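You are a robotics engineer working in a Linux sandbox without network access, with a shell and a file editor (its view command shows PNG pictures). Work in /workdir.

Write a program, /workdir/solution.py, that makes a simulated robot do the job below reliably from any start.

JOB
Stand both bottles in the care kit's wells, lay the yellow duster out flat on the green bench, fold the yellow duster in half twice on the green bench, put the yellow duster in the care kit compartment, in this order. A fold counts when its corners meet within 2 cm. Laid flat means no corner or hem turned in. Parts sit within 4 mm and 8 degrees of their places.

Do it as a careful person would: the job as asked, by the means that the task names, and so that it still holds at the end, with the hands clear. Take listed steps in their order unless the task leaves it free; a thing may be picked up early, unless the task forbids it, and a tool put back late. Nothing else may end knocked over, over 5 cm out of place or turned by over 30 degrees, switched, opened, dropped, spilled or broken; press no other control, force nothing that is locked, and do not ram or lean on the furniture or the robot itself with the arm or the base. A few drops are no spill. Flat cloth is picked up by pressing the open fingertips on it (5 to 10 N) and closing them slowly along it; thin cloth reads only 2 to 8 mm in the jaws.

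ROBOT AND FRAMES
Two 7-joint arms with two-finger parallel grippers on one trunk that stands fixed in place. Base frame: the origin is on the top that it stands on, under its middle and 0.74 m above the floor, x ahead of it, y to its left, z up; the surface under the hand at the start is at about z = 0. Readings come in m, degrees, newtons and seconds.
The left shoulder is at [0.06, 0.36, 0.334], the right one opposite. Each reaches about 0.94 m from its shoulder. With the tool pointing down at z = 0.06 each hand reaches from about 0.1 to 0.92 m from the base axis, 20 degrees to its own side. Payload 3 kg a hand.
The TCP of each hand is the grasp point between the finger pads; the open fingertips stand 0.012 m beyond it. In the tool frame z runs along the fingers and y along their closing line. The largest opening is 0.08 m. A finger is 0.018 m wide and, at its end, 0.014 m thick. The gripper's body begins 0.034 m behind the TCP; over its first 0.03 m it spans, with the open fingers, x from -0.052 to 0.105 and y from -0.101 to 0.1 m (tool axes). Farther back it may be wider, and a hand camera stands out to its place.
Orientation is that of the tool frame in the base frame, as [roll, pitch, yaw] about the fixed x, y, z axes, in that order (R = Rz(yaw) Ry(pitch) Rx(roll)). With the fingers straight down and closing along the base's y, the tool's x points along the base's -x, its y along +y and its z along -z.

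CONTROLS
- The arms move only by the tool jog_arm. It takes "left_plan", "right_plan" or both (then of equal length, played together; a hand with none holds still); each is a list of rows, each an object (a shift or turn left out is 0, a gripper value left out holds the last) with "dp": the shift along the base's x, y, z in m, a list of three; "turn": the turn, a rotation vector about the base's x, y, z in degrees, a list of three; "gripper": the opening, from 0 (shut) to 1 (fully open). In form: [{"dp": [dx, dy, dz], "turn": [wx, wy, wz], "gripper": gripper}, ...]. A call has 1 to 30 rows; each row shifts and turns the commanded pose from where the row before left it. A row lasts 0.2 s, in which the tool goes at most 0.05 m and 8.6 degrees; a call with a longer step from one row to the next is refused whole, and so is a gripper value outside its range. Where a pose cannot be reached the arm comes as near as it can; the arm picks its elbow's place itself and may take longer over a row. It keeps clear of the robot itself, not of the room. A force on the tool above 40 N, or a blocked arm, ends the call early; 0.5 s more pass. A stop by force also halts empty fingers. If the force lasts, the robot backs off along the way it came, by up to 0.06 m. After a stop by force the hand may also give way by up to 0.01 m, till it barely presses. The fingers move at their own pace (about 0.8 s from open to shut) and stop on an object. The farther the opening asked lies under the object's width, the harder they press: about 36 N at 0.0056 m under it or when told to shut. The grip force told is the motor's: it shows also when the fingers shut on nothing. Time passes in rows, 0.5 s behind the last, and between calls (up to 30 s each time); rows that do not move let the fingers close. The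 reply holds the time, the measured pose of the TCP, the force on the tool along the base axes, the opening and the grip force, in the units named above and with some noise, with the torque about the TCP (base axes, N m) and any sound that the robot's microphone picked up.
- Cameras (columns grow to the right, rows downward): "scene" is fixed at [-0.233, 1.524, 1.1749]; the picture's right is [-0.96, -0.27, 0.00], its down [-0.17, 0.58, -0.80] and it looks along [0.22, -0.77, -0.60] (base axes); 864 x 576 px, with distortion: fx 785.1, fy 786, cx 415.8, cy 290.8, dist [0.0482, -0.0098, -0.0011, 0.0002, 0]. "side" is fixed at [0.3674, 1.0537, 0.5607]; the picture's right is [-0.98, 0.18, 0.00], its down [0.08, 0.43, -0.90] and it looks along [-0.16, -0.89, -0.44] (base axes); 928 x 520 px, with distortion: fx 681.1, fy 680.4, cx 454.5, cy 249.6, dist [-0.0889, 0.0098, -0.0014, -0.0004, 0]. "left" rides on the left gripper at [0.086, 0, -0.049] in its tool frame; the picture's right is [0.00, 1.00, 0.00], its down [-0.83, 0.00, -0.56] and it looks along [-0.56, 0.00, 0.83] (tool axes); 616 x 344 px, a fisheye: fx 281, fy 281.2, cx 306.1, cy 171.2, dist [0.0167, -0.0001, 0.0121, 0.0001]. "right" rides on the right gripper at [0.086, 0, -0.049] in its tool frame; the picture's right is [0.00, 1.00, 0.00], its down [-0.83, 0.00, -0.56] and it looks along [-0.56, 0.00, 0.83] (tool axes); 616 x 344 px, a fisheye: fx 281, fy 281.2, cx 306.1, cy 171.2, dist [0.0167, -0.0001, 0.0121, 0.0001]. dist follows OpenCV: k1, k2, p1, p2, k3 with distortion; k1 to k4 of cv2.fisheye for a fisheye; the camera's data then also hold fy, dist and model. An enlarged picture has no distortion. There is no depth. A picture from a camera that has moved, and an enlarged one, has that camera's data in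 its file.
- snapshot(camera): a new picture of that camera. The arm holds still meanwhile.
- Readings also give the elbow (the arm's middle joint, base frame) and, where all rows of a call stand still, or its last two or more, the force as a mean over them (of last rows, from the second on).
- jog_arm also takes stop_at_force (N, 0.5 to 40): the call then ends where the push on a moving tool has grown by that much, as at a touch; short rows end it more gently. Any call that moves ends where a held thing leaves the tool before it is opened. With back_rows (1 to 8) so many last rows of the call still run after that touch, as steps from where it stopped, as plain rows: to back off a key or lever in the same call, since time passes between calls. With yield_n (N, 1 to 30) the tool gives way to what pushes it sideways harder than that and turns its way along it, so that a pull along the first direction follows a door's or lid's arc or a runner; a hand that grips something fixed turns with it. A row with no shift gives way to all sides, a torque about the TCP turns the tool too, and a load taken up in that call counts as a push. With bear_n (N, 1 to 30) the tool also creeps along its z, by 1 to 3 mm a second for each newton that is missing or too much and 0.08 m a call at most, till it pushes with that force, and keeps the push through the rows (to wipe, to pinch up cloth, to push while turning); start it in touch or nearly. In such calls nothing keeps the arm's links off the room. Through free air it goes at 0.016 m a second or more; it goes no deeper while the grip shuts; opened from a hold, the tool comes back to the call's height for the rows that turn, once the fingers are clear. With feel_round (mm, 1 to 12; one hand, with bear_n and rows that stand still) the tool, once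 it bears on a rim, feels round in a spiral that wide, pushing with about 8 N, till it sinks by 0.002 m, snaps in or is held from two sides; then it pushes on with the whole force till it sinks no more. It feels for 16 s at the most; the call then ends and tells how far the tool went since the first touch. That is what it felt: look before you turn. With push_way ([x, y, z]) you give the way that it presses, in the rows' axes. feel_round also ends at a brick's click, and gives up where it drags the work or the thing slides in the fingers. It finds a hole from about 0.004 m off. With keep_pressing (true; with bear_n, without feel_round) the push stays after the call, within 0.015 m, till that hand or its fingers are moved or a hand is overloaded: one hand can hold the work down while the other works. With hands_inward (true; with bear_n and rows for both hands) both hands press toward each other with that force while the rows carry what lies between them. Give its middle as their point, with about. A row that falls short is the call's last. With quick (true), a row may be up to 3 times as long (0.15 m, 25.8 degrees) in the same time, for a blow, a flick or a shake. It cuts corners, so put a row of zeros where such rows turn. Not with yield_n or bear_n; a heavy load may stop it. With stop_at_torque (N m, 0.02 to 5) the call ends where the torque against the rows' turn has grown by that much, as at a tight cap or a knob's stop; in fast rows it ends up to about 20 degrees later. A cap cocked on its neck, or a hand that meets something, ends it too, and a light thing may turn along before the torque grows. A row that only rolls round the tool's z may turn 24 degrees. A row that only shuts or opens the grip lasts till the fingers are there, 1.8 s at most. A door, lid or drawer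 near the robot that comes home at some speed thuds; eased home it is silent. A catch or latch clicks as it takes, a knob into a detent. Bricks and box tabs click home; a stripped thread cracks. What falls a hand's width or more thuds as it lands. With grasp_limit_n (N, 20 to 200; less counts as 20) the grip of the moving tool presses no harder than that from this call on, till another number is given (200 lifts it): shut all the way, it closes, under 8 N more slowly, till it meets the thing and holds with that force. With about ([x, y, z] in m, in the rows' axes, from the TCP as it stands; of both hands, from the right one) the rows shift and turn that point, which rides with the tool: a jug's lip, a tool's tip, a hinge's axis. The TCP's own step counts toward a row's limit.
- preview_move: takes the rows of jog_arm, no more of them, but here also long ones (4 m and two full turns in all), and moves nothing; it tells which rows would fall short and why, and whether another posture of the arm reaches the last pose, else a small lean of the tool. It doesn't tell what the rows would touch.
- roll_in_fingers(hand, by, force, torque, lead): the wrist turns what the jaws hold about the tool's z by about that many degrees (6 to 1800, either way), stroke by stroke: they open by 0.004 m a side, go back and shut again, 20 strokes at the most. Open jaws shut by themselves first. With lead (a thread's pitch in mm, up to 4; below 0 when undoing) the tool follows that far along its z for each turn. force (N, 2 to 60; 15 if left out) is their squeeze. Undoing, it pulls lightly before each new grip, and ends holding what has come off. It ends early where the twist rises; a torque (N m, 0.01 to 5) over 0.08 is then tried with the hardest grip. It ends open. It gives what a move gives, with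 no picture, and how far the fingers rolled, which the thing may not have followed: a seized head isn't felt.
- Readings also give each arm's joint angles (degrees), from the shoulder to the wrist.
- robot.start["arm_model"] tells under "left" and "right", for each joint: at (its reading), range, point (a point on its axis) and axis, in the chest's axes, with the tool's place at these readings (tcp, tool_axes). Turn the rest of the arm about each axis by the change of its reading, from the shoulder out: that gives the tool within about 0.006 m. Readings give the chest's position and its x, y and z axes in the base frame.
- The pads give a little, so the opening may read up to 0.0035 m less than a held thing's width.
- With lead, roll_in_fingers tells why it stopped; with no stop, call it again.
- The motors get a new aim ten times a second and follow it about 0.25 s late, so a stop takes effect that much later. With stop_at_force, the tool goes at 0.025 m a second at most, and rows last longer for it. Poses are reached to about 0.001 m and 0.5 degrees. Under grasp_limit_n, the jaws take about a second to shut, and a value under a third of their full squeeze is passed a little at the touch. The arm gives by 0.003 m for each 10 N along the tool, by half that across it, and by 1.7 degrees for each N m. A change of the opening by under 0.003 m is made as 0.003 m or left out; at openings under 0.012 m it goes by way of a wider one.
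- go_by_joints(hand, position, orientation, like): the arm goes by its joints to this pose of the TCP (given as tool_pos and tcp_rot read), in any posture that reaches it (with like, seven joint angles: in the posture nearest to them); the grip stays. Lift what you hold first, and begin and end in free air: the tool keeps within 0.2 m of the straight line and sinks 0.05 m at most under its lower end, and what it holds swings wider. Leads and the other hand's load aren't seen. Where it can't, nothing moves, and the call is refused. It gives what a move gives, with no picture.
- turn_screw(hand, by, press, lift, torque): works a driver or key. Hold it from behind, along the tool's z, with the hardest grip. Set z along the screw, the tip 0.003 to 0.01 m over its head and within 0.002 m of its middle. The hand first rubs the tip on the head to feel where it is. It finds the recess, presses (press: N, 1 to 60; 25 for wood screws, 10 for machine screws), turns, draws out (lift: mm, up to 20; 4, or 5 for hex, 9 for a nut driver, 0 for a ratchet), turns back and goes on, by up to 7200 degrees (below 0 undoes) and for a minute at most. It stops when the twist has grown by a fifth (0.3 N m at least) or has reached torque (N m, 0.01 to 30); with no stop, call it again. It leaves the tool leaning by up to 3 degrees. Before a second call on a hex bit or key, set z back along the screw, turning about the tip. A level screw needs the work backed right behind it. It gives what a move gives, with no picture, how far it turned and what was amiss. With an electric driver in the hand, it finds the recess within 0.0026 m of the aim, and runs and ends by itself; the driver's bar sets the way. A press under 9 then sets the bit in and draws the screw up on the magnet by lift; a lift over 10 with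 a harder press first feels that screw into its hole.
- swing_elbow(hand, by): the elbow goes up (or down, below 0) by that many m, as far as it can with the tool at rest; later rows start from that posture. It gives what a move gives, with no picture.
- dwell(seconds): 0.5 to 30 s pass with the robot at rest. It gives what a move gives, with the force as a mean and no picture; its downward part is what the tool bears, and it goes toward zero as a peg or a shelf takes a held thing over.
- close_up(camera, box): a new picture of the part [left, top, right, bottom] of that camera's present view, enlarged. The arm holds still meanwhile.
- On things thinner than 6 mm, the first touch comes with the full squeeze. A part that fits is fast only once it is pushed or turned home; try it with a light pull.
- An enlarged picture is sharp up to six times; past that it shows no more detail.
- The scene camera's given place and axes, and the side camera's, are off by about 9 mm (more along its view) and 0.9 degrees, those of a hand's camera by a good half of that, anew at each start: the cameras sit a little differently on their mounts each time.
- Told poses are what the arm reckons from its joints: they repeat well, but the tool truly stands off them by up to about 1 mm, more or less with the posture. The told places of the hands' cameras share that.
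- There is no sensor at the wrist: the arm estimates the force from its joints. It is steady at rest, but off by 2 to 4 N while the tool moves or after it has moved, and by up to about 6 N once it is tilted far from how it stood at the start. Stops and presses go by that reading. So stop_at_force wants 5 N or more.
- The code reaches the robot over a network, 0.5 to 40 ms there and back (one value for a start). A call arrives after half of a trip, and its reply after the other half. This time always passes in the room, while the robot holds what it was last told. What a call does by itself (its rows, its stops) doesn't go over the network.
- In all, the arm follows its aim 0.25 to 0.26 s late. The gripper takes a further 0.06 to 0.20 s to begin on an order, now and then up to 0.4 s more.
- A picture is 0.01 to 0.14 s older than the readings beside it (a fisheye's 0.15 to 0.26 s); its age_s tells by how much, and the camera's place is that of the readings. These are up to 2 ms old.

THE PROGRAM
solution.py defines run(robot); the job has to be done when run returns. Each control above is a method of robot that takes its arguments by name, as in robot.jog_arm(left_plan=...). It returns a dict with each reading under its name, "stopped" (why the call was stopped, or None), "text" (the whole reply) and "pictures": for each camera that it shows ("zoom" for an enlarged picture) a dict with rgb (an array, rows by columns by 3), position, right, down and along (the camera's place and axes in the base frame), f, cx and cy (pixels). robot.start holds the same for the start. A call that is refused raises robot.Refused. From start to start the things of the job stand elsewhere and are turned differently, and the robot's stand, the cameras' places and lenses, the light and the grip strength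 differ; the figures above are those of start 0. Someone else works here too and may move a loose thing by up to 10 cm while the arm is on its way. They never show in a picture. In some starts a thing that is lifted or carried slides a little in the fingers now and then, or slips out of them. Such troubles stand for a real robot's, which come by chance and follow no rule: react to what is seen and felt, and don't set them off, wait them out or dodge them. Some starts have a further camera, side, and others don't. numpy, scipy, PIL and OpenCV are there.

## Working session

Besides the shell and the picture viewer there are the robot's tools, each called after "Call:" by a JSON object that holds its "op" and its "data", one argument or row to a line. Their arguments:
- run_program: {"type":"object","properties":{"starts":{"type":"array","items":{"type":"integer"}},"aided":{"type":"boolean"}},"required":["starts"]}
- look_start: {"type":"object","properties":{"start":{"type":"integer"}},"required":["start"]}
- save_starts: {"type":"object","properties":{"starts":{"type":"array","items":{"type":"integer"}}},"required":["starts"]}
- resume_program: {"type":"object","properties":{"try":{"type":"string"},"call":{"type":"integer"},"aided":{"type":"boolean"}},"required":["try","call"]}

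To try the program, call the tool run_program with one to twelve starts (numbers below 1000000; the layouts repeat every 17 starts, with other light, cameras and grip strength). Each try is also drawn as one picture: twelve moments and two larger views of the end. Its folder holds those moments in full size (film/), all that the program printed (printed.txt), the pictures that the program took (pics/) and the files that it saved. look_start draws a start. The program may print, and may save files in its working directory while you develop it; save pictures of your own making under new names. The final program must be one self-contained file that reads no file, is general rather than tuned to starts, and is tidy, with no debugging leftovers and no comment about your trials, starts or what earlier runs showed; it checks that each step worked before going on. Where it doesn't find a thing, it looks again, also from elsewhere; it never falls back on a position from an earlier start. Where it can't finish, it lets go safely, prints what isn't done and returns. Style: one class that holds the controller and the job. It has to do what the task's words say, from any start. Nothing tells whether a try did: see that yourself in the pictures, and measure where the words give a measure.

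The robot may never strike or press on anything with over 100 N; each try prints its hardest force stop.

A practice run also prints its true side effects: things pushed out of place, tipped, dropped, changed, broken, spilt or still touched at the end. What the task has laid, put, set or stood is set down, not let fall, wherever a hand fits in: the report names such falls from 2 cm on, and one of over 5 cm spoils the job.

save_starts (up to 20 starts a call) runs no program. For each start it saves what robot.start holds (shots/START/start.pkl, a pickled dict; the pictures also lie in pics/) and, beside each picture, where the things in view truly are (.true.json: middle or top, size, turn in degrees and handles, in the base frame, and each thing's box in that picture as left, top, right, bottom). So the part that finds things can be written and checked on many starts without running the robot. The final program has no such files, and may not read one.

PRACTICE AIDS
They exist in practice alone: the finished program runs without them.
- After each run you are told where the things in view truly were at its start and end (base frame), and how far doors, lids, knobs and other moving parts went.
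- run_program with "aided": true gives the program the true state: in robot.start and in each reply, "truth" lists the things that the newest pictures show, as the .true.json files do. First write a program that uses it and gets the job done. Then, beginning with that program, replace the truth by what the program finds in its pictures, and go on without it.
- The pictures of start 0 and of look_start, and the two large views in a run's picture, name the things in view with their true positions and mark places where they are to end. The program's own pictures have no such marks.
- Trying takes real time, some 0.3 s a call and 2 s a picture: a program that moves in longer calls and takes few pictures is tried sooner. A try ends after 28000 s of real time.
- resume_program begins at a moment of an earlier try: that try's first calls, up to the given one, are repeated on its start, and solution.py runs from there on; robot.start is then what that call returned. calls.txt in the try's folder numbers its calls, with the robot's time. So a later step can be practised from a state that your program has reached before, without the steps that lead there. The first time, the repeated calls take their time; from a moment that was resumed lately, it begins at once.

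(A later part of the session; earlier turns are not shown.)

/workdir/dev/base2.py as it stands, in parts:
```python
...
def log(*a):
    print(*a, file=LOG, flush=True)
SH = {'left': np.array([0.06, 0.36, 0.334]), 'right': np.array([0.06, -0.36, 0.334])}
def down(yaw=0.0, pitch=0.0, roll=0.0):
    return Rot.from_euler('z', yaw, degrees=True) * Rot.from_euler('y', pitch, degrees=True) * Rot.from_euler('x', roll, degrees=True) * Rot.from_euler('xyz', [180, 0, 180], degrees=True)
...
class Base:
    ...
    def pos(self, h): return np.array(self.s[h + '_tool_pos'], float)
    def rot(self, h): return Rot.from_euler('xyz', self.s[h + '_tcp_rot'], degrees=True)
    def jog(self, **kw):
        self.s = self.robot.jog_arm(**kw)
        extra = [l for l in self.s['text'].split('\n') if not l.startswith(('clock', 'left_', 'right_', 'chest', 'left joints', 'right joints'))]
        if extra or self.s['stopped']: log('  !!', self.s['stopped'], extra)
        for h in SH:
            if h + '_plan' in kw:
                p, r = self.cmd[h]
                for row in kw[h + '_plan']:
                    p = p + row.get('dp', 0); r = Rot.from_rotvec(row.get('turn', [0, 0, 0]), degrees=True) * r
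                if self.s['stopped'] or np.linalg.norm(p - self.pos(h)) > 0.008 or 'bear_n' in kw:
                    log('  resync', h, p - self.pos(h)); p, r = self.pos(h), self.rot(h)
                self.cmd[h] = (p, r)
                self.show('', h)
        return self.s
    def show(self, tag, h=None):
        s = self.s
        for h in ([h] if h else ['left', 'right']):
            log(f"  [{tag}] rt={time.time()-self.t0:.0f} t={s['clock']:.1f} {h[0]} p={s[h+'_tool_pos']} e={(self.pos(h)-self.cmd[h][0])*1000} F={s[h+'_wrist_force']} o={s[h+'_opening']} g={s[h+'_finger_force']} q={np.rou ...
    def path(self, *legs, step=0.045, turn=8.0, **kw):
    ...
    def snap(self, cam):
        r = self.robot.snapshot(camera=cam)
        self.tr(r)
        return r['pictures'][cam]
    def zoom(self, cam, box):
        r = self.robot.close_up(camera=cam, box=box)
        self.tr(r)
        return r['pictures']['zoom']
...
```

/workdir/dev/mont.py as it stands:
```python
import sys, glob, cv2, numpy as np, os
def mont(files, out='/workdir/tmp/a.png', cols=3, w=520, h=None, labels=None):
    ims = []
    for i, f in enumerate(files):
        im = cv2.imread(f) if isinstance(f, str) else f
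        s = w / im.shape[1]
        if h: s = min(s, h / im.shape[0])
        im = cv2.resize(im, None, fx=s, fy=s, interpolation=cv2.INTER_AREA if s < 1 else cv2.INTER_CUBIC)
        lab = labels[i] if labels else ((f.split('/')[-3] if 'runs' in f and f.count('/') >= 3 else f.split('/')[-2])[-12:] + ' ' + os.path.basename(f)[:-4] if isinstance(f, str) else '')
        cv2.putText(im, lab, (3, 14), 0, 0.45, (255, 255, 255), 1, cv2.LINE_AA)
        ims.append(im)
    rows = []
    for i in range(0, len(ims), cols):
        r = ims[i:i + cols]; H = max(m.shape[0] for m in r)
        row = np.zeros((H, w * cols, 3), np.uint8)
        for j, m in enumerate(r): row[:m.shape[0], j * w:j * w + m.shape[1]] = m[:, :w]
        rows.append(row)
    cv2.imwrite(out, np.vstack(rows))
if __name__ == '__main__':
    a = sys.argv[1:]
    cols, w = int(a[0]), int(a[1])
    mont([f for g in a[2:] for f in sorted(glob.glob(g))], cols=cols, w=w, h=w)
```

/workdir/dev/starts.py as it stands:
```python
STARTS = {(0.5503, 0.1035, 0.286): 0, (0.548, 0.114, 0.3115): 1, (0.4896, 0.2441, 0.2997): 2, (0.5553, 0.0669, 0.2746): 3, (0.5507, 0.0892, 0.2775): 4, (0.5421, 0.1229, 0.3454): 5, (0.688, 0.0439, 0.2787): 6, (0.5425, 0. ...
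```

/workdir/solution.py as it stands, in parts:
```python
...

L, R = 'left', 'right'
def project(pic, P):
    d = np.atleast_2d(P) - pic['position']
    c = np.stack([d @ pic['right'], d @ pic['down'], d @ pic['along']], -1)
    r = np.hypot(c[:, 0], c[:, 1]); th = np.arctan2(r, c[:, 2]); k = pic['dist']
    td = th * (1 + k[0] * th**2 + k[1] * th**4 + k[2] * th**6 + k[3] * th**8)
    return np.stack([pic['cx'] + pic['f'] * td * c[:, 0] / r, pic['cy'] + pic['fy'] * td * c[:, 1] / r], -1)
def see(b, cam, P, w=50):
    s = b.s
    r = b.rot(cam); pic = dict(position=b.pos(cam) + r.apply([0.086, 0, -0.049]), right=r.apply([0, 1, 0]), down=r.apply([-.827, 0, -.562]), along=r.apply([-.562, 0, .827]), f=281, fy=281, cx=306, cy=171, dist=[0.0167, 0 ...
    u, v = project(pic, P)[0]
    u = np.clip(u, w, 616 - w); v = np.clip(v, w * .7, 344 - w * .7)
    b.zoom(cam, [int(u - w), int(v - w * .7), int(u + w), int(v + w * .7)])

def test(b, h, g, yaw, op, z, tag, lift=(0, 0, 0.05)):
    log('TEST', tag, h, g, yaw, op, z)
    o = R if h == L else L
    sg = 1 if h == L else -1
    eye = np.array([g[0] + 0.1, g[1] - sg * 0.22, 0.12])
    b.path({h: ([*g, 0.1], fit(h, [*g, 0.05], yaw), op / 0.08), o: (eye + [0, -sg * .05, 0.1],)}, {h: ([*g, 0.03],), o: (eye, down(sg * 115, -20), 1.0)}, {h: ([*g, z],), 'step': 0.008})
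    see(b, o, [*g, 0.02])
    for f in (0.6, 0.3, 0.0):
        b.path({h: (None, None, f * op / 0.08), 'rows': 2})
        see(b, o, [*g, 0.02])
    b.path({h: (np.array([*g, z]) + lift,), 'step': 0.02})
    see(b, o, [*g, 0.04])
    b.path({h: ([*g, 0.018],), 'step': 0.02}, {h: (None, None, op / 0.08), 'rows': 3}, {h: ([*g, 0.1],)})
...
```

```bash
cd /workdir; grep -v -e "^truth" -e "stops so far: 1, the hardest at 40 N'\]$" runs/005_start13/log.txt | sed 's/ q=.*//' | awk '/^TEST/{h=substr($0,index($0,"left")?0:0); hand=($0~/left/)?" l p":" r p"; print; next} index($0,hand)||/!!/{print}' | cut -c1-150; python3 dev/mont.py 6 290 'runs/005_start13/pics/*zoom.png'
```

```text
TEST corner parallel left [0.288 0.181] 0 0.04 0.0125
  !! stopped in row 25 (left hand): the force on the tool passed its limit at 40 N (the readings are from after the stop); the commanded pose is now t
  [] rt=11 t=69.0 l p=[0.2897, 0.1804, 0.0158] e=[0. 0. 0.] F=[0.2, 1.8, 2.9] o=0.04 g=0.0
  [] rt=20 t=70.9 l p=[0.2902, 0.1801, 0.0158] e=[ 0.5 -0.3  0. ] F=[-0.6, 1.6, 1.8] o=0.0216 g=0.0
  [] rt=26 t=72.1 l p=[0.2903, 0.1799, 0.0155] e=[ 0.6 -0.5 -0.3] F=[-0.6, 1.3, 4.7] o=0.012 g=1.2
  [] rt=33 t=73.4 l p=[0.2903, 0.1798, 0.0158] e=[ 0.6 -0.6  0. ] F=[-0.4, 1.4, 1.3] o=0.0016 g=44.7
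  [] rt=40 t=74.5 l p=[0.288, 0.1808, 0.0615] e=[-0.  -0.2 -1. ] F=[0.2, 0.4, 0.0] o=0.0016 g=45.0
  [] rt=52 t=77.1 l p=[0.2877, 0.1806, 0.0996] e=[-0.3 -0.4 -0.4] F=[0.4, -0.1, 0.1] o=0.0398 g=0.1
TEST side, across both on left [0.423 0.176] 0 0.04 0.0125
  [] rt=67 t=86.3 l p=[0.4233, 0.1752, 0.0133] e=[ 0.3 -0.8  0.8] F=[-1.2, -0.1, 6.6] o=0.0396 g=0.0
  [] rt=73 t=87.5 l p=[0.424, 0.1749, 0.0135] e=[ 1.  -1.1  1. ] F=[0.0, -0.9, 5.6] o=0.0239 g=0.0
  [] rt=81 t=88.8 l p=[0.4238, 0.1748, 0.0136] e=[ 0.8 -1.2  1.1] F=[1.2, 0.2, 5.9] o=0.0145 g=10.6
  [] rt=89 t=90.1 l p=[0.4251, 0.1752, 0.0173] e=[ 2.1 -0.8  4.8] F=[0.9, 2.7, 16.6] o=0.0085 g=39.2
  [] rt=97 t=91.3 l p=[0.4223, 0.1753, 0.0613] e=[-0.7 -0.7 -1.2] F=[0.4, 0.9, 0.8] o=0.003 g=15.3
  [] rt=108 t=93.8 l p=[0.4225, 0.1758, 0.0989] e=[-0.5 -0.2 -1.1] F=[-0.1, 0.0, 0.6] o=0.04 g=0.0
TEST side, across straddle right [ 0.383 -0.079] 0 0.05 0.0125
  [] rt=123 t=103.4 r p=[0.3841, -0.0789, 0.0132] e=[1.1 0.1 0.7] F=[-0.1, -3.0, 8.7] o=0.0499 g=0.1
  [] rt=130 t=104.5 r p=[0.3843, -0.0788, 0.0133] e=[1.3 0.2 0.8] F=[-0.2, 0.4, 7.5] o=0.0299 g=1.2
  [] rt=137 t=105.9 r p=[0.3841, -0.0785, 0.0133] e=[1.1 0.5 0.8] F=[-0.2, -0.2, 7.8] o=0.0143 g=0.5
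  [] rt=144 t=107.4 r p=[0.3842, -0.0786, 0.0134] e=[1.2 0.4 0.9] F=[-1.5, 0.1, 8.3] o=0.0023 g=44.7
  [] rt=151 t=108.5 r p=[0.3827, -0.0795, 0.0615] e=[-0.3 -0.5 -1. ] F=[0.1, -2.0, 0.3] o=0.0023 g=44.9
  [] rt=164 t=111.3 r p=[0.3834, -0.0795, 0.0989] e=[ 0.4 -0.5 -1.1] F=[0.7, -0.7, -1.1] o=0.0499 g=0.2
TEST near, light right [0.303 0.056] 0 0.04 0.014
  [] rt=179 t=120.5 r p=[0.3035, 0.0563, 0.0138] e=[ 0.5  0.3 -0.2] F=[2.2, -0.6, 5.0] o=0.0398 g=0.1
  [] rt=202 t=126.3 r p=[0.3036, 0.0555, 0.0136] e=[ 0.6 -0.5 -0.4] F=[2.4, -1.0, 5.1] o=0.0244 g=1.1
  [] rt=210 t=127.6 r p=[0.3039, 0.0559, 0.0136] e=[ 0.9 -0.1 -0.4] F=[2.0, -0.9, 5.2] o=0.0115 g=0.5
  [] rt=235 t=133.3 r p=[0.3038, 0.0555, 0.0136] e=[ 0.8 -0.5 -0.4] F=[1.8, -0.1, 5.4] o=0.0025 g=7.9
  [] rt=243 t=134.5 r p=[0.3032, 0.0558, 0.0622] e=[ 0.2 -0.2 -1.8] F=[-1.0, -1.5, -0.1] o=0.0025 g=7.2
  [] rt=259 t=137.0 r p=[0.3031, 0.0553, 0.0985] e=[ 0.1 -0.7 -1.5] F=[-0.1, 0.7, 1.6] o=0.0396 g=0.2
  [] rt=273 t=145.2 r p=[0.4198, -0.3006, 0.2986] e=[-0.2 -0.6 -1.4] F=[0.5, -0.8, 0.0] o=0.0796 g=0.1
```

View /workdir/tmp/a.png

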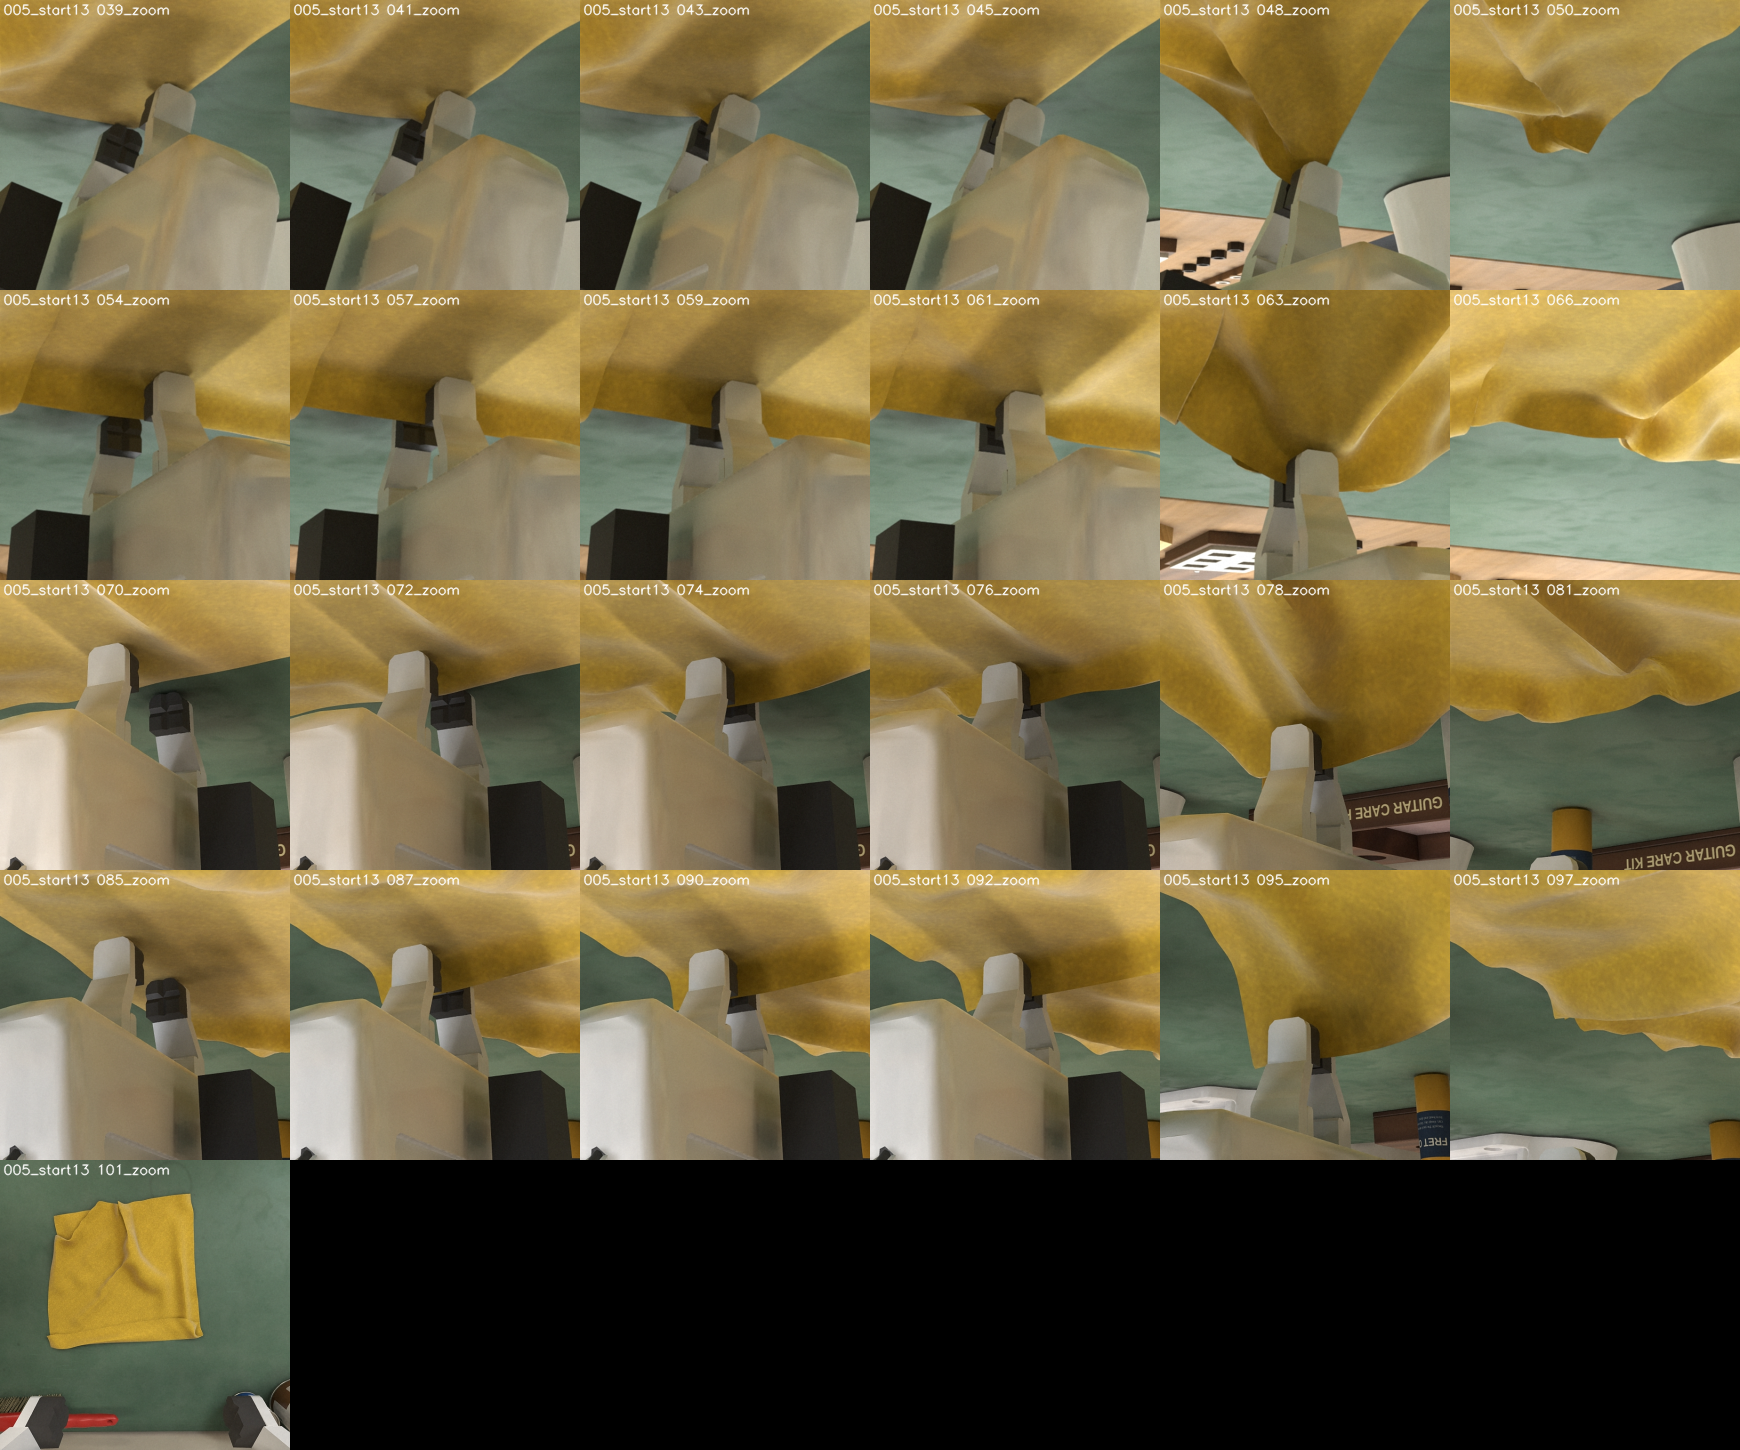

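```bash
cd /workdir
python3 - <<'EOF'
s=open('/workdir/dev/base2.py').read()
s=s.replace("""        for h in SH:
            if h + '_plan' in kw:
                p, r = self.cmd[h]
                for row in kw[h + '_plan']:
                    p = p + row.get('dp', 0); r = Rot.from_rotvec(row.get('turn', [0, 0, 0]), degrees=True) * r
                if self.s['stopped'] or np.linalg.norm(p - self.pos(h)) > 0.008 or 'bear_n' in kw:
                    log('  resync', h, p - self.pos(h)); p, r = self.pos(h), self.rot(h)
                self.cmd[h] = (p, r)
                self.show('', h)
""","""        for h in SH:
            if h + '_plan' in kw:
                p, r = self.cmd[h]
                for row in kw[h + '_plan']:
                    p = p + row.get('dp', 0); r = Rot.from_rotvec(row.get('turn', [0, 0, 0]), degrees=True) * r
                self.cmd[h] = (p, r)
                self.show('', h)
                if self.s['stopped'] or np.linalg.norm(p - self.pos(h)) > 0.008 or 'bear_n' in kw or p[2] > 0.05:
                    self.cmd[h] = self.pos(h), self.rot(h)
""")
s=s.replace("'left joints', 'right joints'","'left joints', 'right joints', 'stop'")
s=s.replace(""" q={np.round(s[h+'_joint angles']).astype(int).tolist()}""","")
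s+='''
L, R = 'left', 'right'
def tipz(r):
    z = r.apply([0, 0, 1]); x = r.apply([1, 0, 0])
    return 0.012 * abs(z[2]) + 0.008 * abs(x[2])
def look(b):
    b.path({L: ([0.48, 0.06, 0.33], down(0, 22), 1.0), R: ([0.42, -0.3, 0.3], down(0), 1.0)}, {'rows': 1})
    b.zoom(L, [170, 0, 450, 260])
def unit(v): return v / np.linalg.norm(v)
def v3(p, z): return np.array([p[0], p[1], z])
def pinch2(b, spec, w, layers=1, press=0.0022):
    """spec[h] = (still finger's inner face xy, unit vector toward the moving finger, rot)"""
    z = {h: tipz(r) + 0.0016 * layers + 0.001 for h, (p, u, r) in spec.items()}
    b.path({h: (v3(p + u * w / 2, 0.09), r, w / 0.08) for h, (p, u, r) in spec.items()},
           {**{h: (v3(p + u * w / 2, z[h] + 0.006),) for h, (p, u, r) in spec.items()}, 'step': 0.025}, {'rows': 1},
           {**{h: (v3(p + u * w / 2, z[h] - press),) for h, (p, u, r) in spec.items()}, 'step': 0.002})
    n = max(3, int(w / 0.006))
    b.path(*[{h: (v3(p + u * w / 2 * (1 - k / n), z[h] - press), None, w / 0.08 * (1 - k / n)) for h, (p, u, r) in spec.items()} for k in range(1, n + 1)], {'rows': 2})
def unpinch(b, dirs, w, layers=1, press=0.0015):
    P = {h: b.cmd[h][0][:2] for h in dirs}
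    z = {h: tipz(b.cmd[h][1]) + 0.0016 * layers + 0.001 - press for h in dirs}
    n = max(3, int(w / 0.006))
    b.path({**{h: (v3(P[h], z[h]),) for h in dirs}, 'step': 0.002},
           *[{h: (v3(P[h] + u * w / 2 * k / n, z[h]), None, w / 0.08 * k / n) for h, u in dirs.items()} for k in range(1, n + 1)], {'rows': 2})
    b.path({h: (b.cmd[h][0] + [0, 0, 0.08],) for h in dirs})
'''
open('/workdir/dev/base3.py','w').write(s)
EOF
cat dev/starts.py dev/base3.py > solution.py; cat >> solution.py <<'EOF'

def relay(b, w, side, inset):
    C = b.C[:, :2]
    near = np.argsort(C[:, 0])[:2]
    l, r = sorted(near, key=lambda i: -C[i, 1])
    e = unit(C[l] - C[r]); n = np.array([e[1], -e[0]])
    yaw = np.degrees(np.arctan2(n[1], n[0]))
    pl = C[l] + n * inset - e * (side + w); pr = C[r] + n * inset + e * (side + w)
    pitch = 14
    pinch2(b, {L: (pl, e, down(yaw, pitch)), R: (pr, -e, down(yaw, pitch))}, w)
    d = np.linalg.norm(pl - pr) + w - 0.008
    yc = 0.04
    def both(x, z, pt=pitch, d=d):
        return {L: ([x, yc + d / 2, z], down(0, pt)), R: ([x, yc - d / 2, z], down(0, pt))}
    b.path(both(0.3, 0.08, 20, d - 0.02), both(0.36, 0.33, 20), both(0.23, 0.34, 20), {'rows': 2})
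    b.zoom('side', [200, 0, 700, 380])
    b.path(dict(both(0.25, 0.29, 20), step=0.025), dict(both(0.49, 0.06), step=0.035), dict(both(0.54, 0.03), step=0.02), dict(both(0.555, 0.02, pitch, d - 0.015), step=0.01))
    b.zoom('side', [200, 150, 600, 450])
    unpinch(b, {L: np.array([0, 1.]), R: np.array([0, -1.])}, w + 0.005)
    look(b)

def run(robot):
    b = Base(robot)
    b.snap(L)
    relay(b, 0.03, 0.006, 0.007)
    relay(b, 0.03, 0.006, 0.007)
    relay(b, 0.035, -0.005, 0.007)
EOF
```

```text
(no output)
```

Call:
{"op": "resume_program", "data": {
  "try": "004_start13",
  "call": 26,
  "aided": true
}}

```text
start 13: the program ran to its end; ended at 121 s after 31 calls; force stops 3, the hardest at 40 N; side effects: none; picture: runs/006_start13/film.png
truly, at the start (base frame, m): wooden care kit middle [0.302, -0.543, 0.015], turned -167.0 degrees; white polish bottle middle [0.425, -0.246, 0.057], turned 151.0 degrees; yellow oil bottle middle [0.258, -0.317, 0.049], turned -66.0 degrees; yellow duster middle [0.426, 0.201, 0.023], its own corners [[0.376, 0.192, 0.001], [0.466, 0.11, 0.001], [0.397, 0.157, 0.022], [0.382, 0.324, 0.001]], 18% lying open; green bench top [0.338, -0.09, 0.0], turned 90.0 degrees; care kit compartment top [0.333, -0.536, 0.005], turned -167.0 degrees; hand brush middle [0.67, -0.11, 0.039], turned -86.0 degrees; small enamel tin middle [0.675, 0.3, 0.036], turned -120.0 degrees; wood stain tin middle [0.66, 0.41, 0.059], turned -80.0 degrees
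truly, at the end (base frame, m): wooden care kit middle [0.302, -0.543, 0.015], turned -167.0 degrees; white polish bottle middle [0.425, -0.246, 0.057], turned 151.0 degrees; yellow oil bottle middle [0.258, -0.317, 0.049], turned -66.0 degrees; yellow duster middle [0.477, -0.004, 0.003], its own corners [[0.551, 0.164, 0.019], [0.535, -0.095, 0.004], [0.412, -0.175, 0.001], [0.371, 0.135, 0.001]], 70% lying open; green bench top [0.338, -0.09, 0.0], turned 90.0 degrees; care kit compartment top [0.333, -0.536, 0.005], turned -167.0 degrees; hand brush middle [0.67, -0.11, 0.039], turned -86.0 degrees; small enamel tin middle [0.675, 0.3, 0.036], turned -120.0 degrees
```

```bash
cd /workdir; d=$(ls -d runs/* | tail -1); cut -c1-150 $d/log.txt | head -40; grep truth $d/log.txt | tail -7; python3 dev/mont.py 3 480 $d'/pics/*zoom.png'
```

```text
truth [[0.283, 0.206, 0.001], [0.293, -0.092, 0.016], [0.532, -0.104, 0.025], [0.501, 0.18, 0.003]] open 0.78 top 0.025 sides [0.299 0.239 0.287 0.22 
truth [[0.283, 0.206, 0.001], [0.293, -0.092, 0.016], [0.532, -0.104, 0.025], [0.501, 0.18, 0.003]] open 0.78 top 0.025 sides [0.299 0.239 0.287 0.22 
  [] rt=14 t=67.3 l p=[0.2921, 0.1855, 0.0162] e=[1.4   0.253 2.221] F=[0.6, 2.1, 2.0] o=0.0299 g=0.0
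  [] rt=14 t=67.3 r p=[0.301, -0.071, 0.0161] e=[ 1.708 -0.223  2.121] F=[0.9, -1.3, 2.1] o=0.0301 g=0.2
  !! stopped in row 3 (left hand): the force on the tool passed its limit at 40 N (the readings are from after the stop); the commanded pose is now th
  [] rt=20 t=68.3 l p=[0.2921, 0.1825, 0.0165] e=[ 0.897 12.245  2.521] F=[-0.7, 2.3, 2.2] o=0.0113 g=0.0
  [] rt=20 t=68.3 r p=[0.3009, -0.0667, 0.0159] e=[  2.111 -10.915   1.921] F=[0.2, 0.1, 5.5] o=0.0101 g=0.2
  [] rt=32 t=71.4 l p=[0.23, 0.1639, 0.3389] e=[-0.    -0.184 -1.1  ] F=[0.0, 1.6, 0.5] o=0.0113 g=0.1
  [] rt=32 t=71.4 r p=[0.2293, -0.0849, 0.3398] e=[-0.7   -0.816 -0.2  ] F=[1.0, -3.3, 0.7] o=0.0131 g=0.1
truth [[0.283, 0.207, 0.001], [0.293, -0.089, 0.011], [0.531, -0.107, 0.012], [0.501, 0.179, 0.003]] open 0.8 top 0.022 sides [0.296 0.239 0.288 0.22 
  [] rt=44 t=76.2 l p=[0.5552, 0.157, 0.02] e=[ 0.2    0.416 -0.   ] F=[-0.6, 1.4, 0.8] o=0.0113 g=0.2
  [] rt=44 t=76.2 r p=[0.5553, -0.076, 0.0198] e=[ 0.3    0.584 -0.2  ] F=[0.4, -1.3, 1.7] o=0.0101 g=0.1
truth [[0.283, 0.207, 0.001], [0.294, -0.088, 0.011], [0.534, -0.104, 0.014], [0.501, 0.179, 0.003]] open 0.8 top 0.022 sides [0.295 0.241 0.285 0.22 
  [] rt=60 t=78.7 l p=[0.5559, 0.1743, 0.0147] e=[0.9   0.216 0.021] F=[0.0, 0.9, 0.3] o=0.0347 g=0.1
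  [] rt=60 t=78.7 r p=[0.556, -0.0936, 0.0155] e=[1.    0.484 0.821] F=[1.1, -2.2, 3.8] o=0.0352 g=0.1
  [] rt=64 t=79.6 l p=[0.5557, 0.174, 0.0947] e=[ 0.7   -0.084  0.021] F=[-0.9, 1.0, 0.5] o=0.0347 g=0.0
  [] rt=64 t=79.6 r p=[0.5553, -0.0941, 0.0943] e=[ 0.3   -0.016 -0.379] F=[1.1, -0.9, -0.3] o=0.0352 g=0.0
  [] rt=67 t=82.0 l p=[0.4788, 0.0605, 0.3302] e=[-1.2  0.5  0.2] F=[0.4, 2.2, 1.3] o=0.08 g=0.0
  [] rt=67 t=82.0 r p=[0.4201, -0.299, 0.3003] e=[0.1 1.  0.3] F=[2.1, -0.8, 0.7] o=0.0798 g=0.0
truth [[0.29, 0.198, 0.001], [0.292, -0.089, 0.011], [0.531, -0.129, 0.013], [0.508, 0.17, 0.007]] open 0.82 top 0.017 sides [0.287 0.242 0.3   0.22 ]
  [] rt=79 t=86.1 l p=[0.2984, 0.1774, 0.0157] e=[1.254 0.351 1.721] F=[-0.6, 1.1, 2.5] o=0.0301 g=0.1
  [] rt=79 t=86.1 r p=[0.2992, -0.0678, 0.0154] e=[0.347 0.152 1.421] F=[-1.0, -1.2, 9.3] o=0.0299 g=0.0
  !! stopped in row 4 (left hand): the force on the tool passed its limit at 40 N (the readings are from after the stop); the commanded pose is now th
  [] rt=85 t=87.4 l p=[0.298, 0.1699, 0.0157] e=[0.749 7.85  1.721] F=[-0.5, 0.4, 2.2] o=0.0044 g=0.1
  [] rt=85 t=87.4 r p=[0.2997, -0.0601, 0.0162] e=[ 0.951 -7.148  2.221] F=[0.6, -0.7, 1.8] o=0.0048 g=2.2
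  [] rt=94 t=90.6 l p=[0.2309, 0.1586, 0.3393] e=[ 0.9    0.097 -0.7  ] F=[0.5, 0.7, 0.0] o=0.0067 g=0.0
  [] rt=94 t=90.6 r p=[0.2299, -0.079, 0.3394] e=[-0.1   -0.497 -0.6  ] F=[-0.7, -1.8, 0.6] o=0.0062 g=0.1
truth [[0.287, 0.197, 0.001], [0.293, -0.094, 0.002], [0.515, -0.13, 0.013], [0.509, 0.171, 0.007]] open 0.82 top 0.02 sides [0.291 0.225 0.301 0.224]
  [] rt=106 t=95.2 l p=[0.5546, 0.151, 0.0201] e=[-0.4   -0.003  0.1  ] F=[-0.2, 1.4, 1.2] o=0.0067 g=0.1
  [] rt=106 t=95.2 r p=[0.5551, -0.0708, 0.0195] e=[ 0.1    0.203 -0.5  ] F=[0.1, 0.3, 2.5] o=0.0062 g=0.0
truth [[0.287, 0.197, 0.001], [0.293, -0.094, 0.002], [0.515, -0.13, 0.013], [0.511, 0.169, 0.003]] open 0.82 top 0.02 sides [0.291 0.225 0.299 0.226]
  [] rt=119 t=97.7 l p=[0.5549, 0.1682, 0.0147] e=[-0.1   -0.303  0.021] F=[0.1, 1.3, 0.1] o=0.0345 g=0.0
  [] rt=119 t=97.7 r p=[0.5553, -0.088, 0.0146] e=[ 0.3    0.503 -0.079] F=[0.1, -2.1, 1.9] o=0.0352 g=0.1
  [] rt=121 t=98.6 l p=[0.554, 0.1689, 0.0954] e=[-1.     0.397  0.721] F=[0.3, 0.5, 0.3] o=0.0345 g=0.0
  [] rt=121 t=98.6 r p=[0.5546, -0.0883, 0.0947] e=[-0.4    0.203  0.021] F=[1.1, 0.5, 0.6] o=0.0352 g=0.1
  [] rt=123 t=100.9 l p=[0.4803, 0.0598, 0.3293] e=[ 0.3 -0.2 -0.7] F=[0.3, 1.9, -0.4] o=0.0798 g=0.1
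  [] rt=123 t=100.9 r p=[0.4205, -0.3006, 0.2998] e=[ 0.5 -0.6 -0.2] F=[-0.8, -1.4, 0.6] o=0.0798 g=0.1
truth [[0.287, 0.197, 0.001], [0.293, -0.094, 0.002], [0.516, -0.13, 0.013], [0.507, 0.173, 0.004]] open 0.82 top 0.02 sides [0.291 0.226 0.303 0.221]
  [] rt=135 t=104.9 l p=[0.2947, 0.1848, 0.0153] e=[0.444 0.153 1.321] F=[-0.4, 2.4, 5.3] o=0.0352 g=0.1
  [] rt=135 t=104.9 r p=[0.2998, -0.0808, 0.0154] e=[0.059 0.558 1.421] F=[0.4, -0.8, 4.1] o=0.0345 g=0.1
truth [[0.29, 0.198, 0.001], [0.292, -0.089, 0.011], [0.531, -0.129, 0.013], [0.508, 0.17, 0.007]] open 0.82 top 0.017 sides [0.287 0.242 0.3   0.22 ]
truth [[0.287, 0.197, 0.001], [0.293, -0.094, 0.002], [0.515, -0.13, 0.013], [0.509, 0.171, 0.007]] open 0.82 top 0.02 sides [0.291 0.225 0.301 0.224]
truth [[0.287, 0.197, 0.001], [0.293, -0.094, 0.002], [0.515, -0.13, 0.013], [0.511, 0.169, 0.003]] open 0.82 top 0.02 sides [0.291 0.225 0.299 0.226]
truth [[0.287, 0.197, 0.001], [0.293, -0.094, 0.002], [0.516, -0.13, 0.013], [0.507, 0.173, 0.004]] open 0.82 top 0.02 sides [0.291 0.226 0.303 0.221]
truth [[0.3, 0.167, 0.002], [0.295, -0.075, 0.001], [0.513, -0.131, 0.012], [0.506, 0.174, 0.003]] open 0.78 top 0.017 sides [0.242 0.225 0.305 0.206]
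truth [[0.56, 0.161, 0.006], [0.549, -0.09, 0.002], [0.409, -0.158, 0.001], [0.367, 0.15, 0.001]] open 0.68 top 0.019 sides [0.251 0.156 0.311 0.193]
truth [[0.551, 0.164, 0.019], [0.535, -0.095, 0.004], [0.412, -0.175, 0.001], [0.371, 0.135, 0.001]] open 0.7 top 0.028 sides [0.26  0.147 0.313 0.183]
```

View /workdir/tmp/a.png

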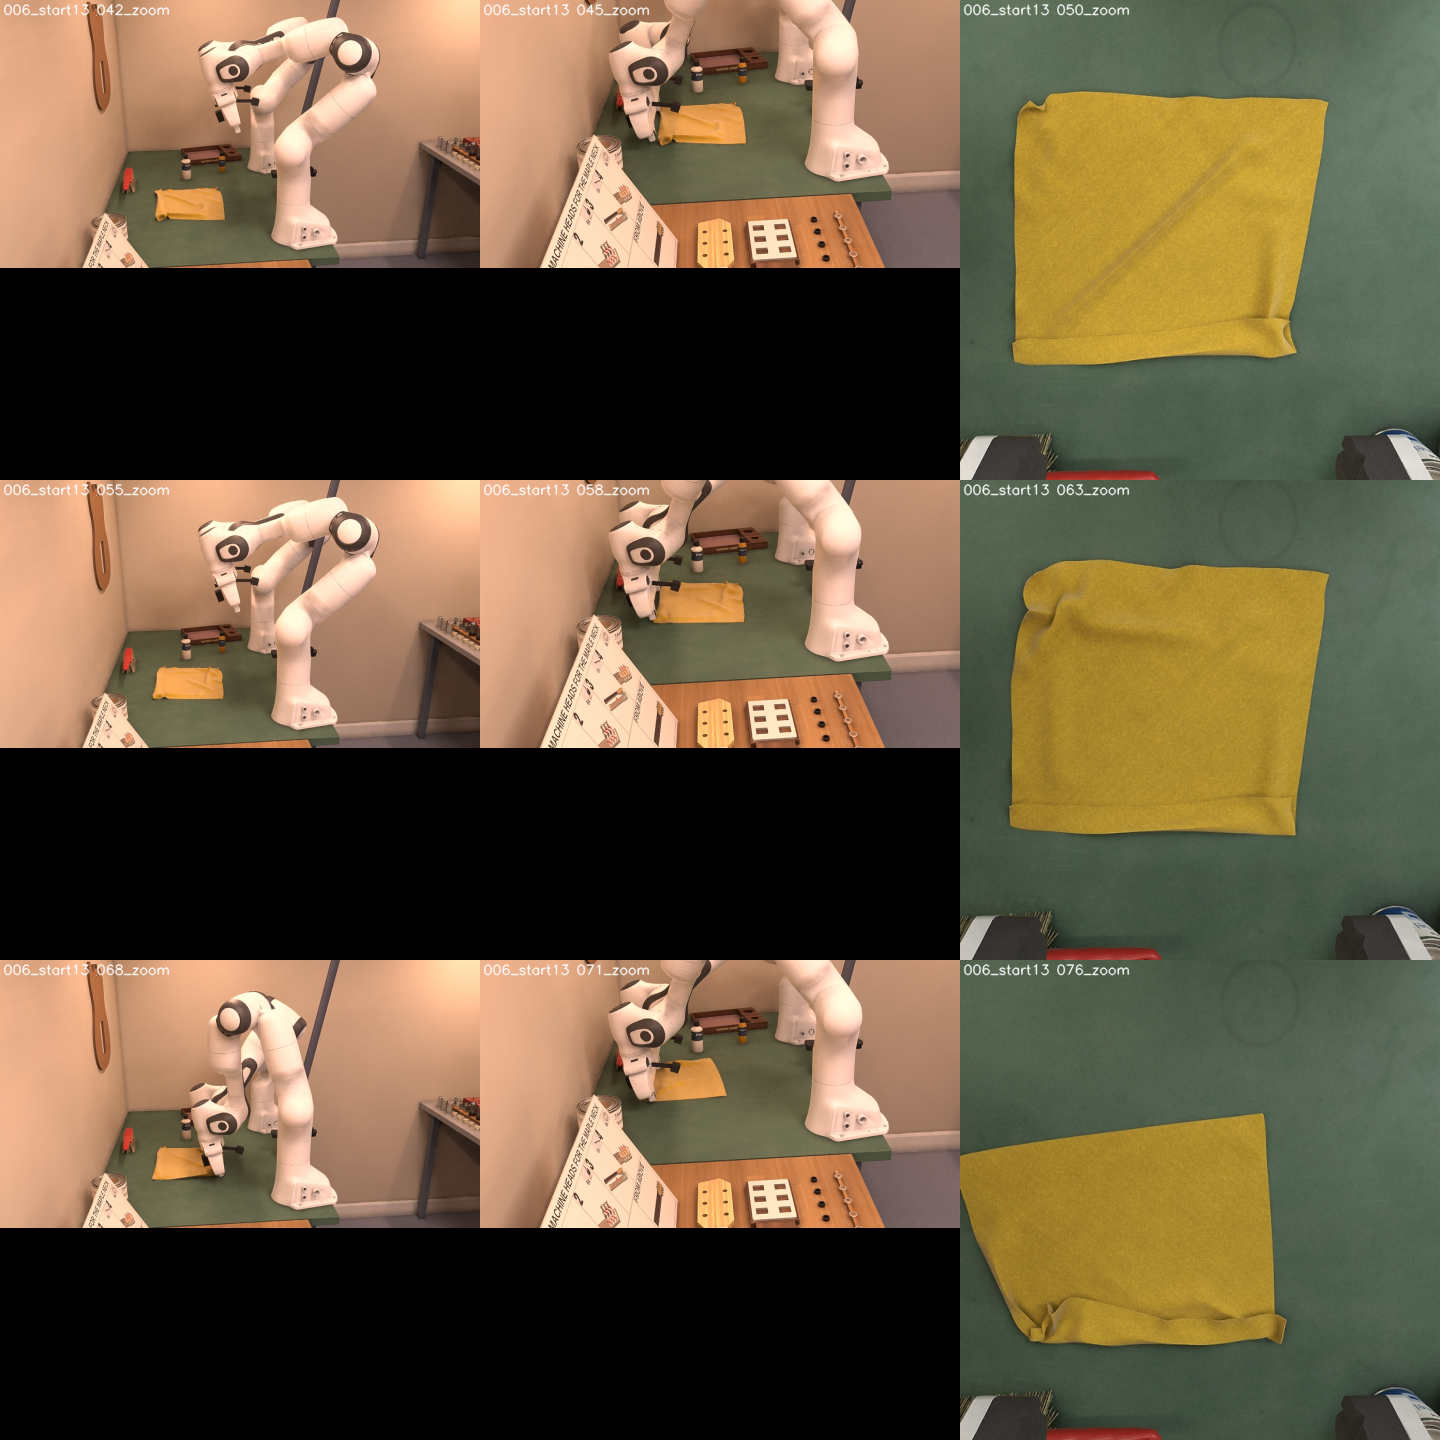

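```bash
cd /workdir; python3 - <<'EOF'
s=open('/workdir/dev/base3.py').read()
i=s.index('def pinch2')
s=s[:i]+'''
def slide(b, spec, w0, w1, z):
    """jaws go from w0 to w1 while the still finger stays; goes on after stops"""
    n = max(2, int(abs(w1 - w0) / 0.004))
    ws = list(np.linspace(w0, w1, n + 1)[1:])
    for attempt in range(5):
        b.path(*[{h: (v3(p + u * w / 2, z[h]), None, float(w / 0.08)) for h, (p, u, r) in spec.items()} for w in ws], {'rows': 1})
        if not b.s['stopped']: return
        o = max(b.s[h + '_opening'] for h in spec) if w1 < w0 else min(b.s[h + '_opening'] for h in spec)
        ws = [w for w in ws if (w < o if w1 < w0 else w > o)] or [w1]
        z = {h: z[h] + 0.0006 for h in z}
def pinch2(b, spec, w, layers=1, press=0.0018):
    """spec[h] = (still finger's inner face xy, unit vector toward the moving finger, rot)"""
    z = {h: tipz(r) + 0.0016 * layers + 0.0005 - press for h, (p, u, r) in spec.items()}
    b.path({h: (v3(p + u * w / 2, 0.09), r, w / 0.08) for h, (p, u, r) in spec.items()},
           {**{h: (v3(p + u * w / 2, z[h] + 0.007),) for h, (p, u, r) in spec.items()}, 'step': 0.025}, {'rows': 1},
           {**{h: (v3(p + u * w / 2, z[h]),) for h, (p, u, r) in spec.items()}, 'step': 0.002})
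    slide(b, spec, w, 0.0, z)
def unpinch(b, dirs, w, layers=1, press=0.001):
    spec = {h: (b.cmd[h][0][:2], u, None) for h, u in dirs.items()}
    z = {h: tipz(b.cmd[h][1]) + 0.0016 * layers + 0.0005 - press for h in dirs}
    b.path({**{h: (v3(spec[h][0], z[h]),) for h in dirs}, 'step': 0.002})
    slide(b, spec, 0.003, w, z)
    b.path({h: (b.cmd[h][0] + [0, 0, 0.08],) for h in dirs})
def edge(b, far):
    C = b.C[:, :2]
    idx = np.argsort(C[:, 0])[2:] if far else np.argsort(C[:, 0])[:2]
    l, r = sorted(idx, key=lambda i: -C[i, 1])
    e = unit(C[l] - C[r]); n = np.array([e[1], -e[0]])
    return C[l], C[r], e, (-n if far else n), np.degrees(np.arctan2(n[1], n[0]))
'''
open('/workdir/dev/base3.py','w').write(s)
EOF
cat dev/starts.py dev/base3.py > solution.py; cat >> solution.py <<'EOF'

def relay(b, w, side, inset, far):
    cl, cr, e, n, yaw = edge(b, far)
    pl = cl + n * inset - e * (side + w); pr = cr + n * inset + e * (side + w)
    pitch = 0 if far else 14
    pinch2(b, {L: (pl, e, down(yaw, pitch)), R: (pr, -e, down(yaw, pitch))}, w)
    d = np.linalg.norm(pl - pr) + 0.002
    yc = 0.02
    def both(x, z, pt, d=d):
        return {L: ([x, yc + d / 2, z], down(0, pt)), R: ([x, yc - d / 2, z], down(0, pt))}
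    if far:
        b.path(both(0.5, 0.08, 10, d - 0.01), both(0.36, 0.33, 25), both(0.22, 0.34, 25), {'rows': 2})
        b.zoom('side', [300, 0, 700, 380])
        b.path(dict(both(0.24, 0.29, 25), step=0.025), dict(both(0.48, 0.06, 15), step=0.035), dict(both(0.53, 0.03, 5), step=0.02), dict(both(0.545, 0.02, 0), step=0.01))
    else:
        b.path(both(0.3, 0.08, 14, d - 0.01), both(0.42, 0.33, 0), both(0.57, 0.34, -5), {'rows': 2})
        b.zoom('side', [100, 0, 500, 380])
        b.path(dict(both(0.55, 0.29, -5), step=0.025), dict(both(0.31, 0.06, 10), step=0.035), dict(both(0.26, 0.03, 14), step=0.02), dict(both(0.245, 0.02, 14), step=0.01))
    b.zoom('side', [200, 150, 600, 450])
    unpinch(b, {L: np.array([0, 1.]), R: np.array([0, -1.])}, w + 0.008)
    look(b)

def run(robot):
    b = Base(robot)
    b.snap(L)
    relay(b, 0.035, -0.003, 0.006, False)
    relay(b, 0.03, 0.006, 0.006, True)
    relay(b, 0.03, -0.005, 0.004, False)
EOF
```

```text
(no output)
```

Call:
{"op": "resume_program", "data": {
  "try": "004_start13",
  "call": 26,
  "aided": true
}}

```text
start 13: the program ran to its end; ended at 144 s after 47 calls; force stops 14, the hardest at 49 N; side effects: none; picture: runs/007_start13/film.png
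truly, at the start (base frame, m): wooden care kit middle [0.302, -0.543, 0.015], turned -167.0 degrees; white polish bottle middle [0.425, -0.246, 0.057], turned 151.0 degrees; yellow oil bottle middle [0.258, -0.317, 0.049], turned -66.0 degrees; yellow duster middle [0.426, 0.201, 0.023], its own corners [[0.376, 0.192, 0.001], [0.466, 0.11, 0.001], [0.397, 0.157, 0.022], [0.382, 0.324, 0.001]], 18% lying open; green bench top [0.338, -0.09, 0.0], turned 90.0 degrees; care kit compartment top [0.333, -0.536, 0.005], turned -167.0 degrees; hand brush middle [0.67, -0.11, 0.039], turned -86.0 degrees; small enamel tin middle [0.675, 0.3, 0.036], turned -120.0 degrees; wood stain tin middle [0.66, 0.41, 0.059], turned -80.0 degrees
truly, at the end (base frame, m): wooden care kit middle [0.302, -0.543, 0.015], turned -167.0 degrees; white polish bottle middle [0.425, -0.246, 0.057], turned 151.0 degrees; yellow oil bottle middle [0.258, -0.317, 0.049], turned -66.0 degrees; yellow duster middle [0.447, -0.079, 0.01], its own corners [[0.529, -0.081, 0.001], [0.35, -0.132, 0.023], [0.56, -0.072, 0.001], [0.499, -0.009, 0.002]], 28% lying open; green bench top [0.338, -0.09, 0.0], turned 90.0 degrees; care kit compartment top [0.333, -0.536, 0.005], turned -167.0 degrees; hand brush middle [0.67, -0.11, 0.039], turned -86.0 degrees; small enamel tin middle [0.675, 0.3, 0.036], turned -120.0 degrees
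```

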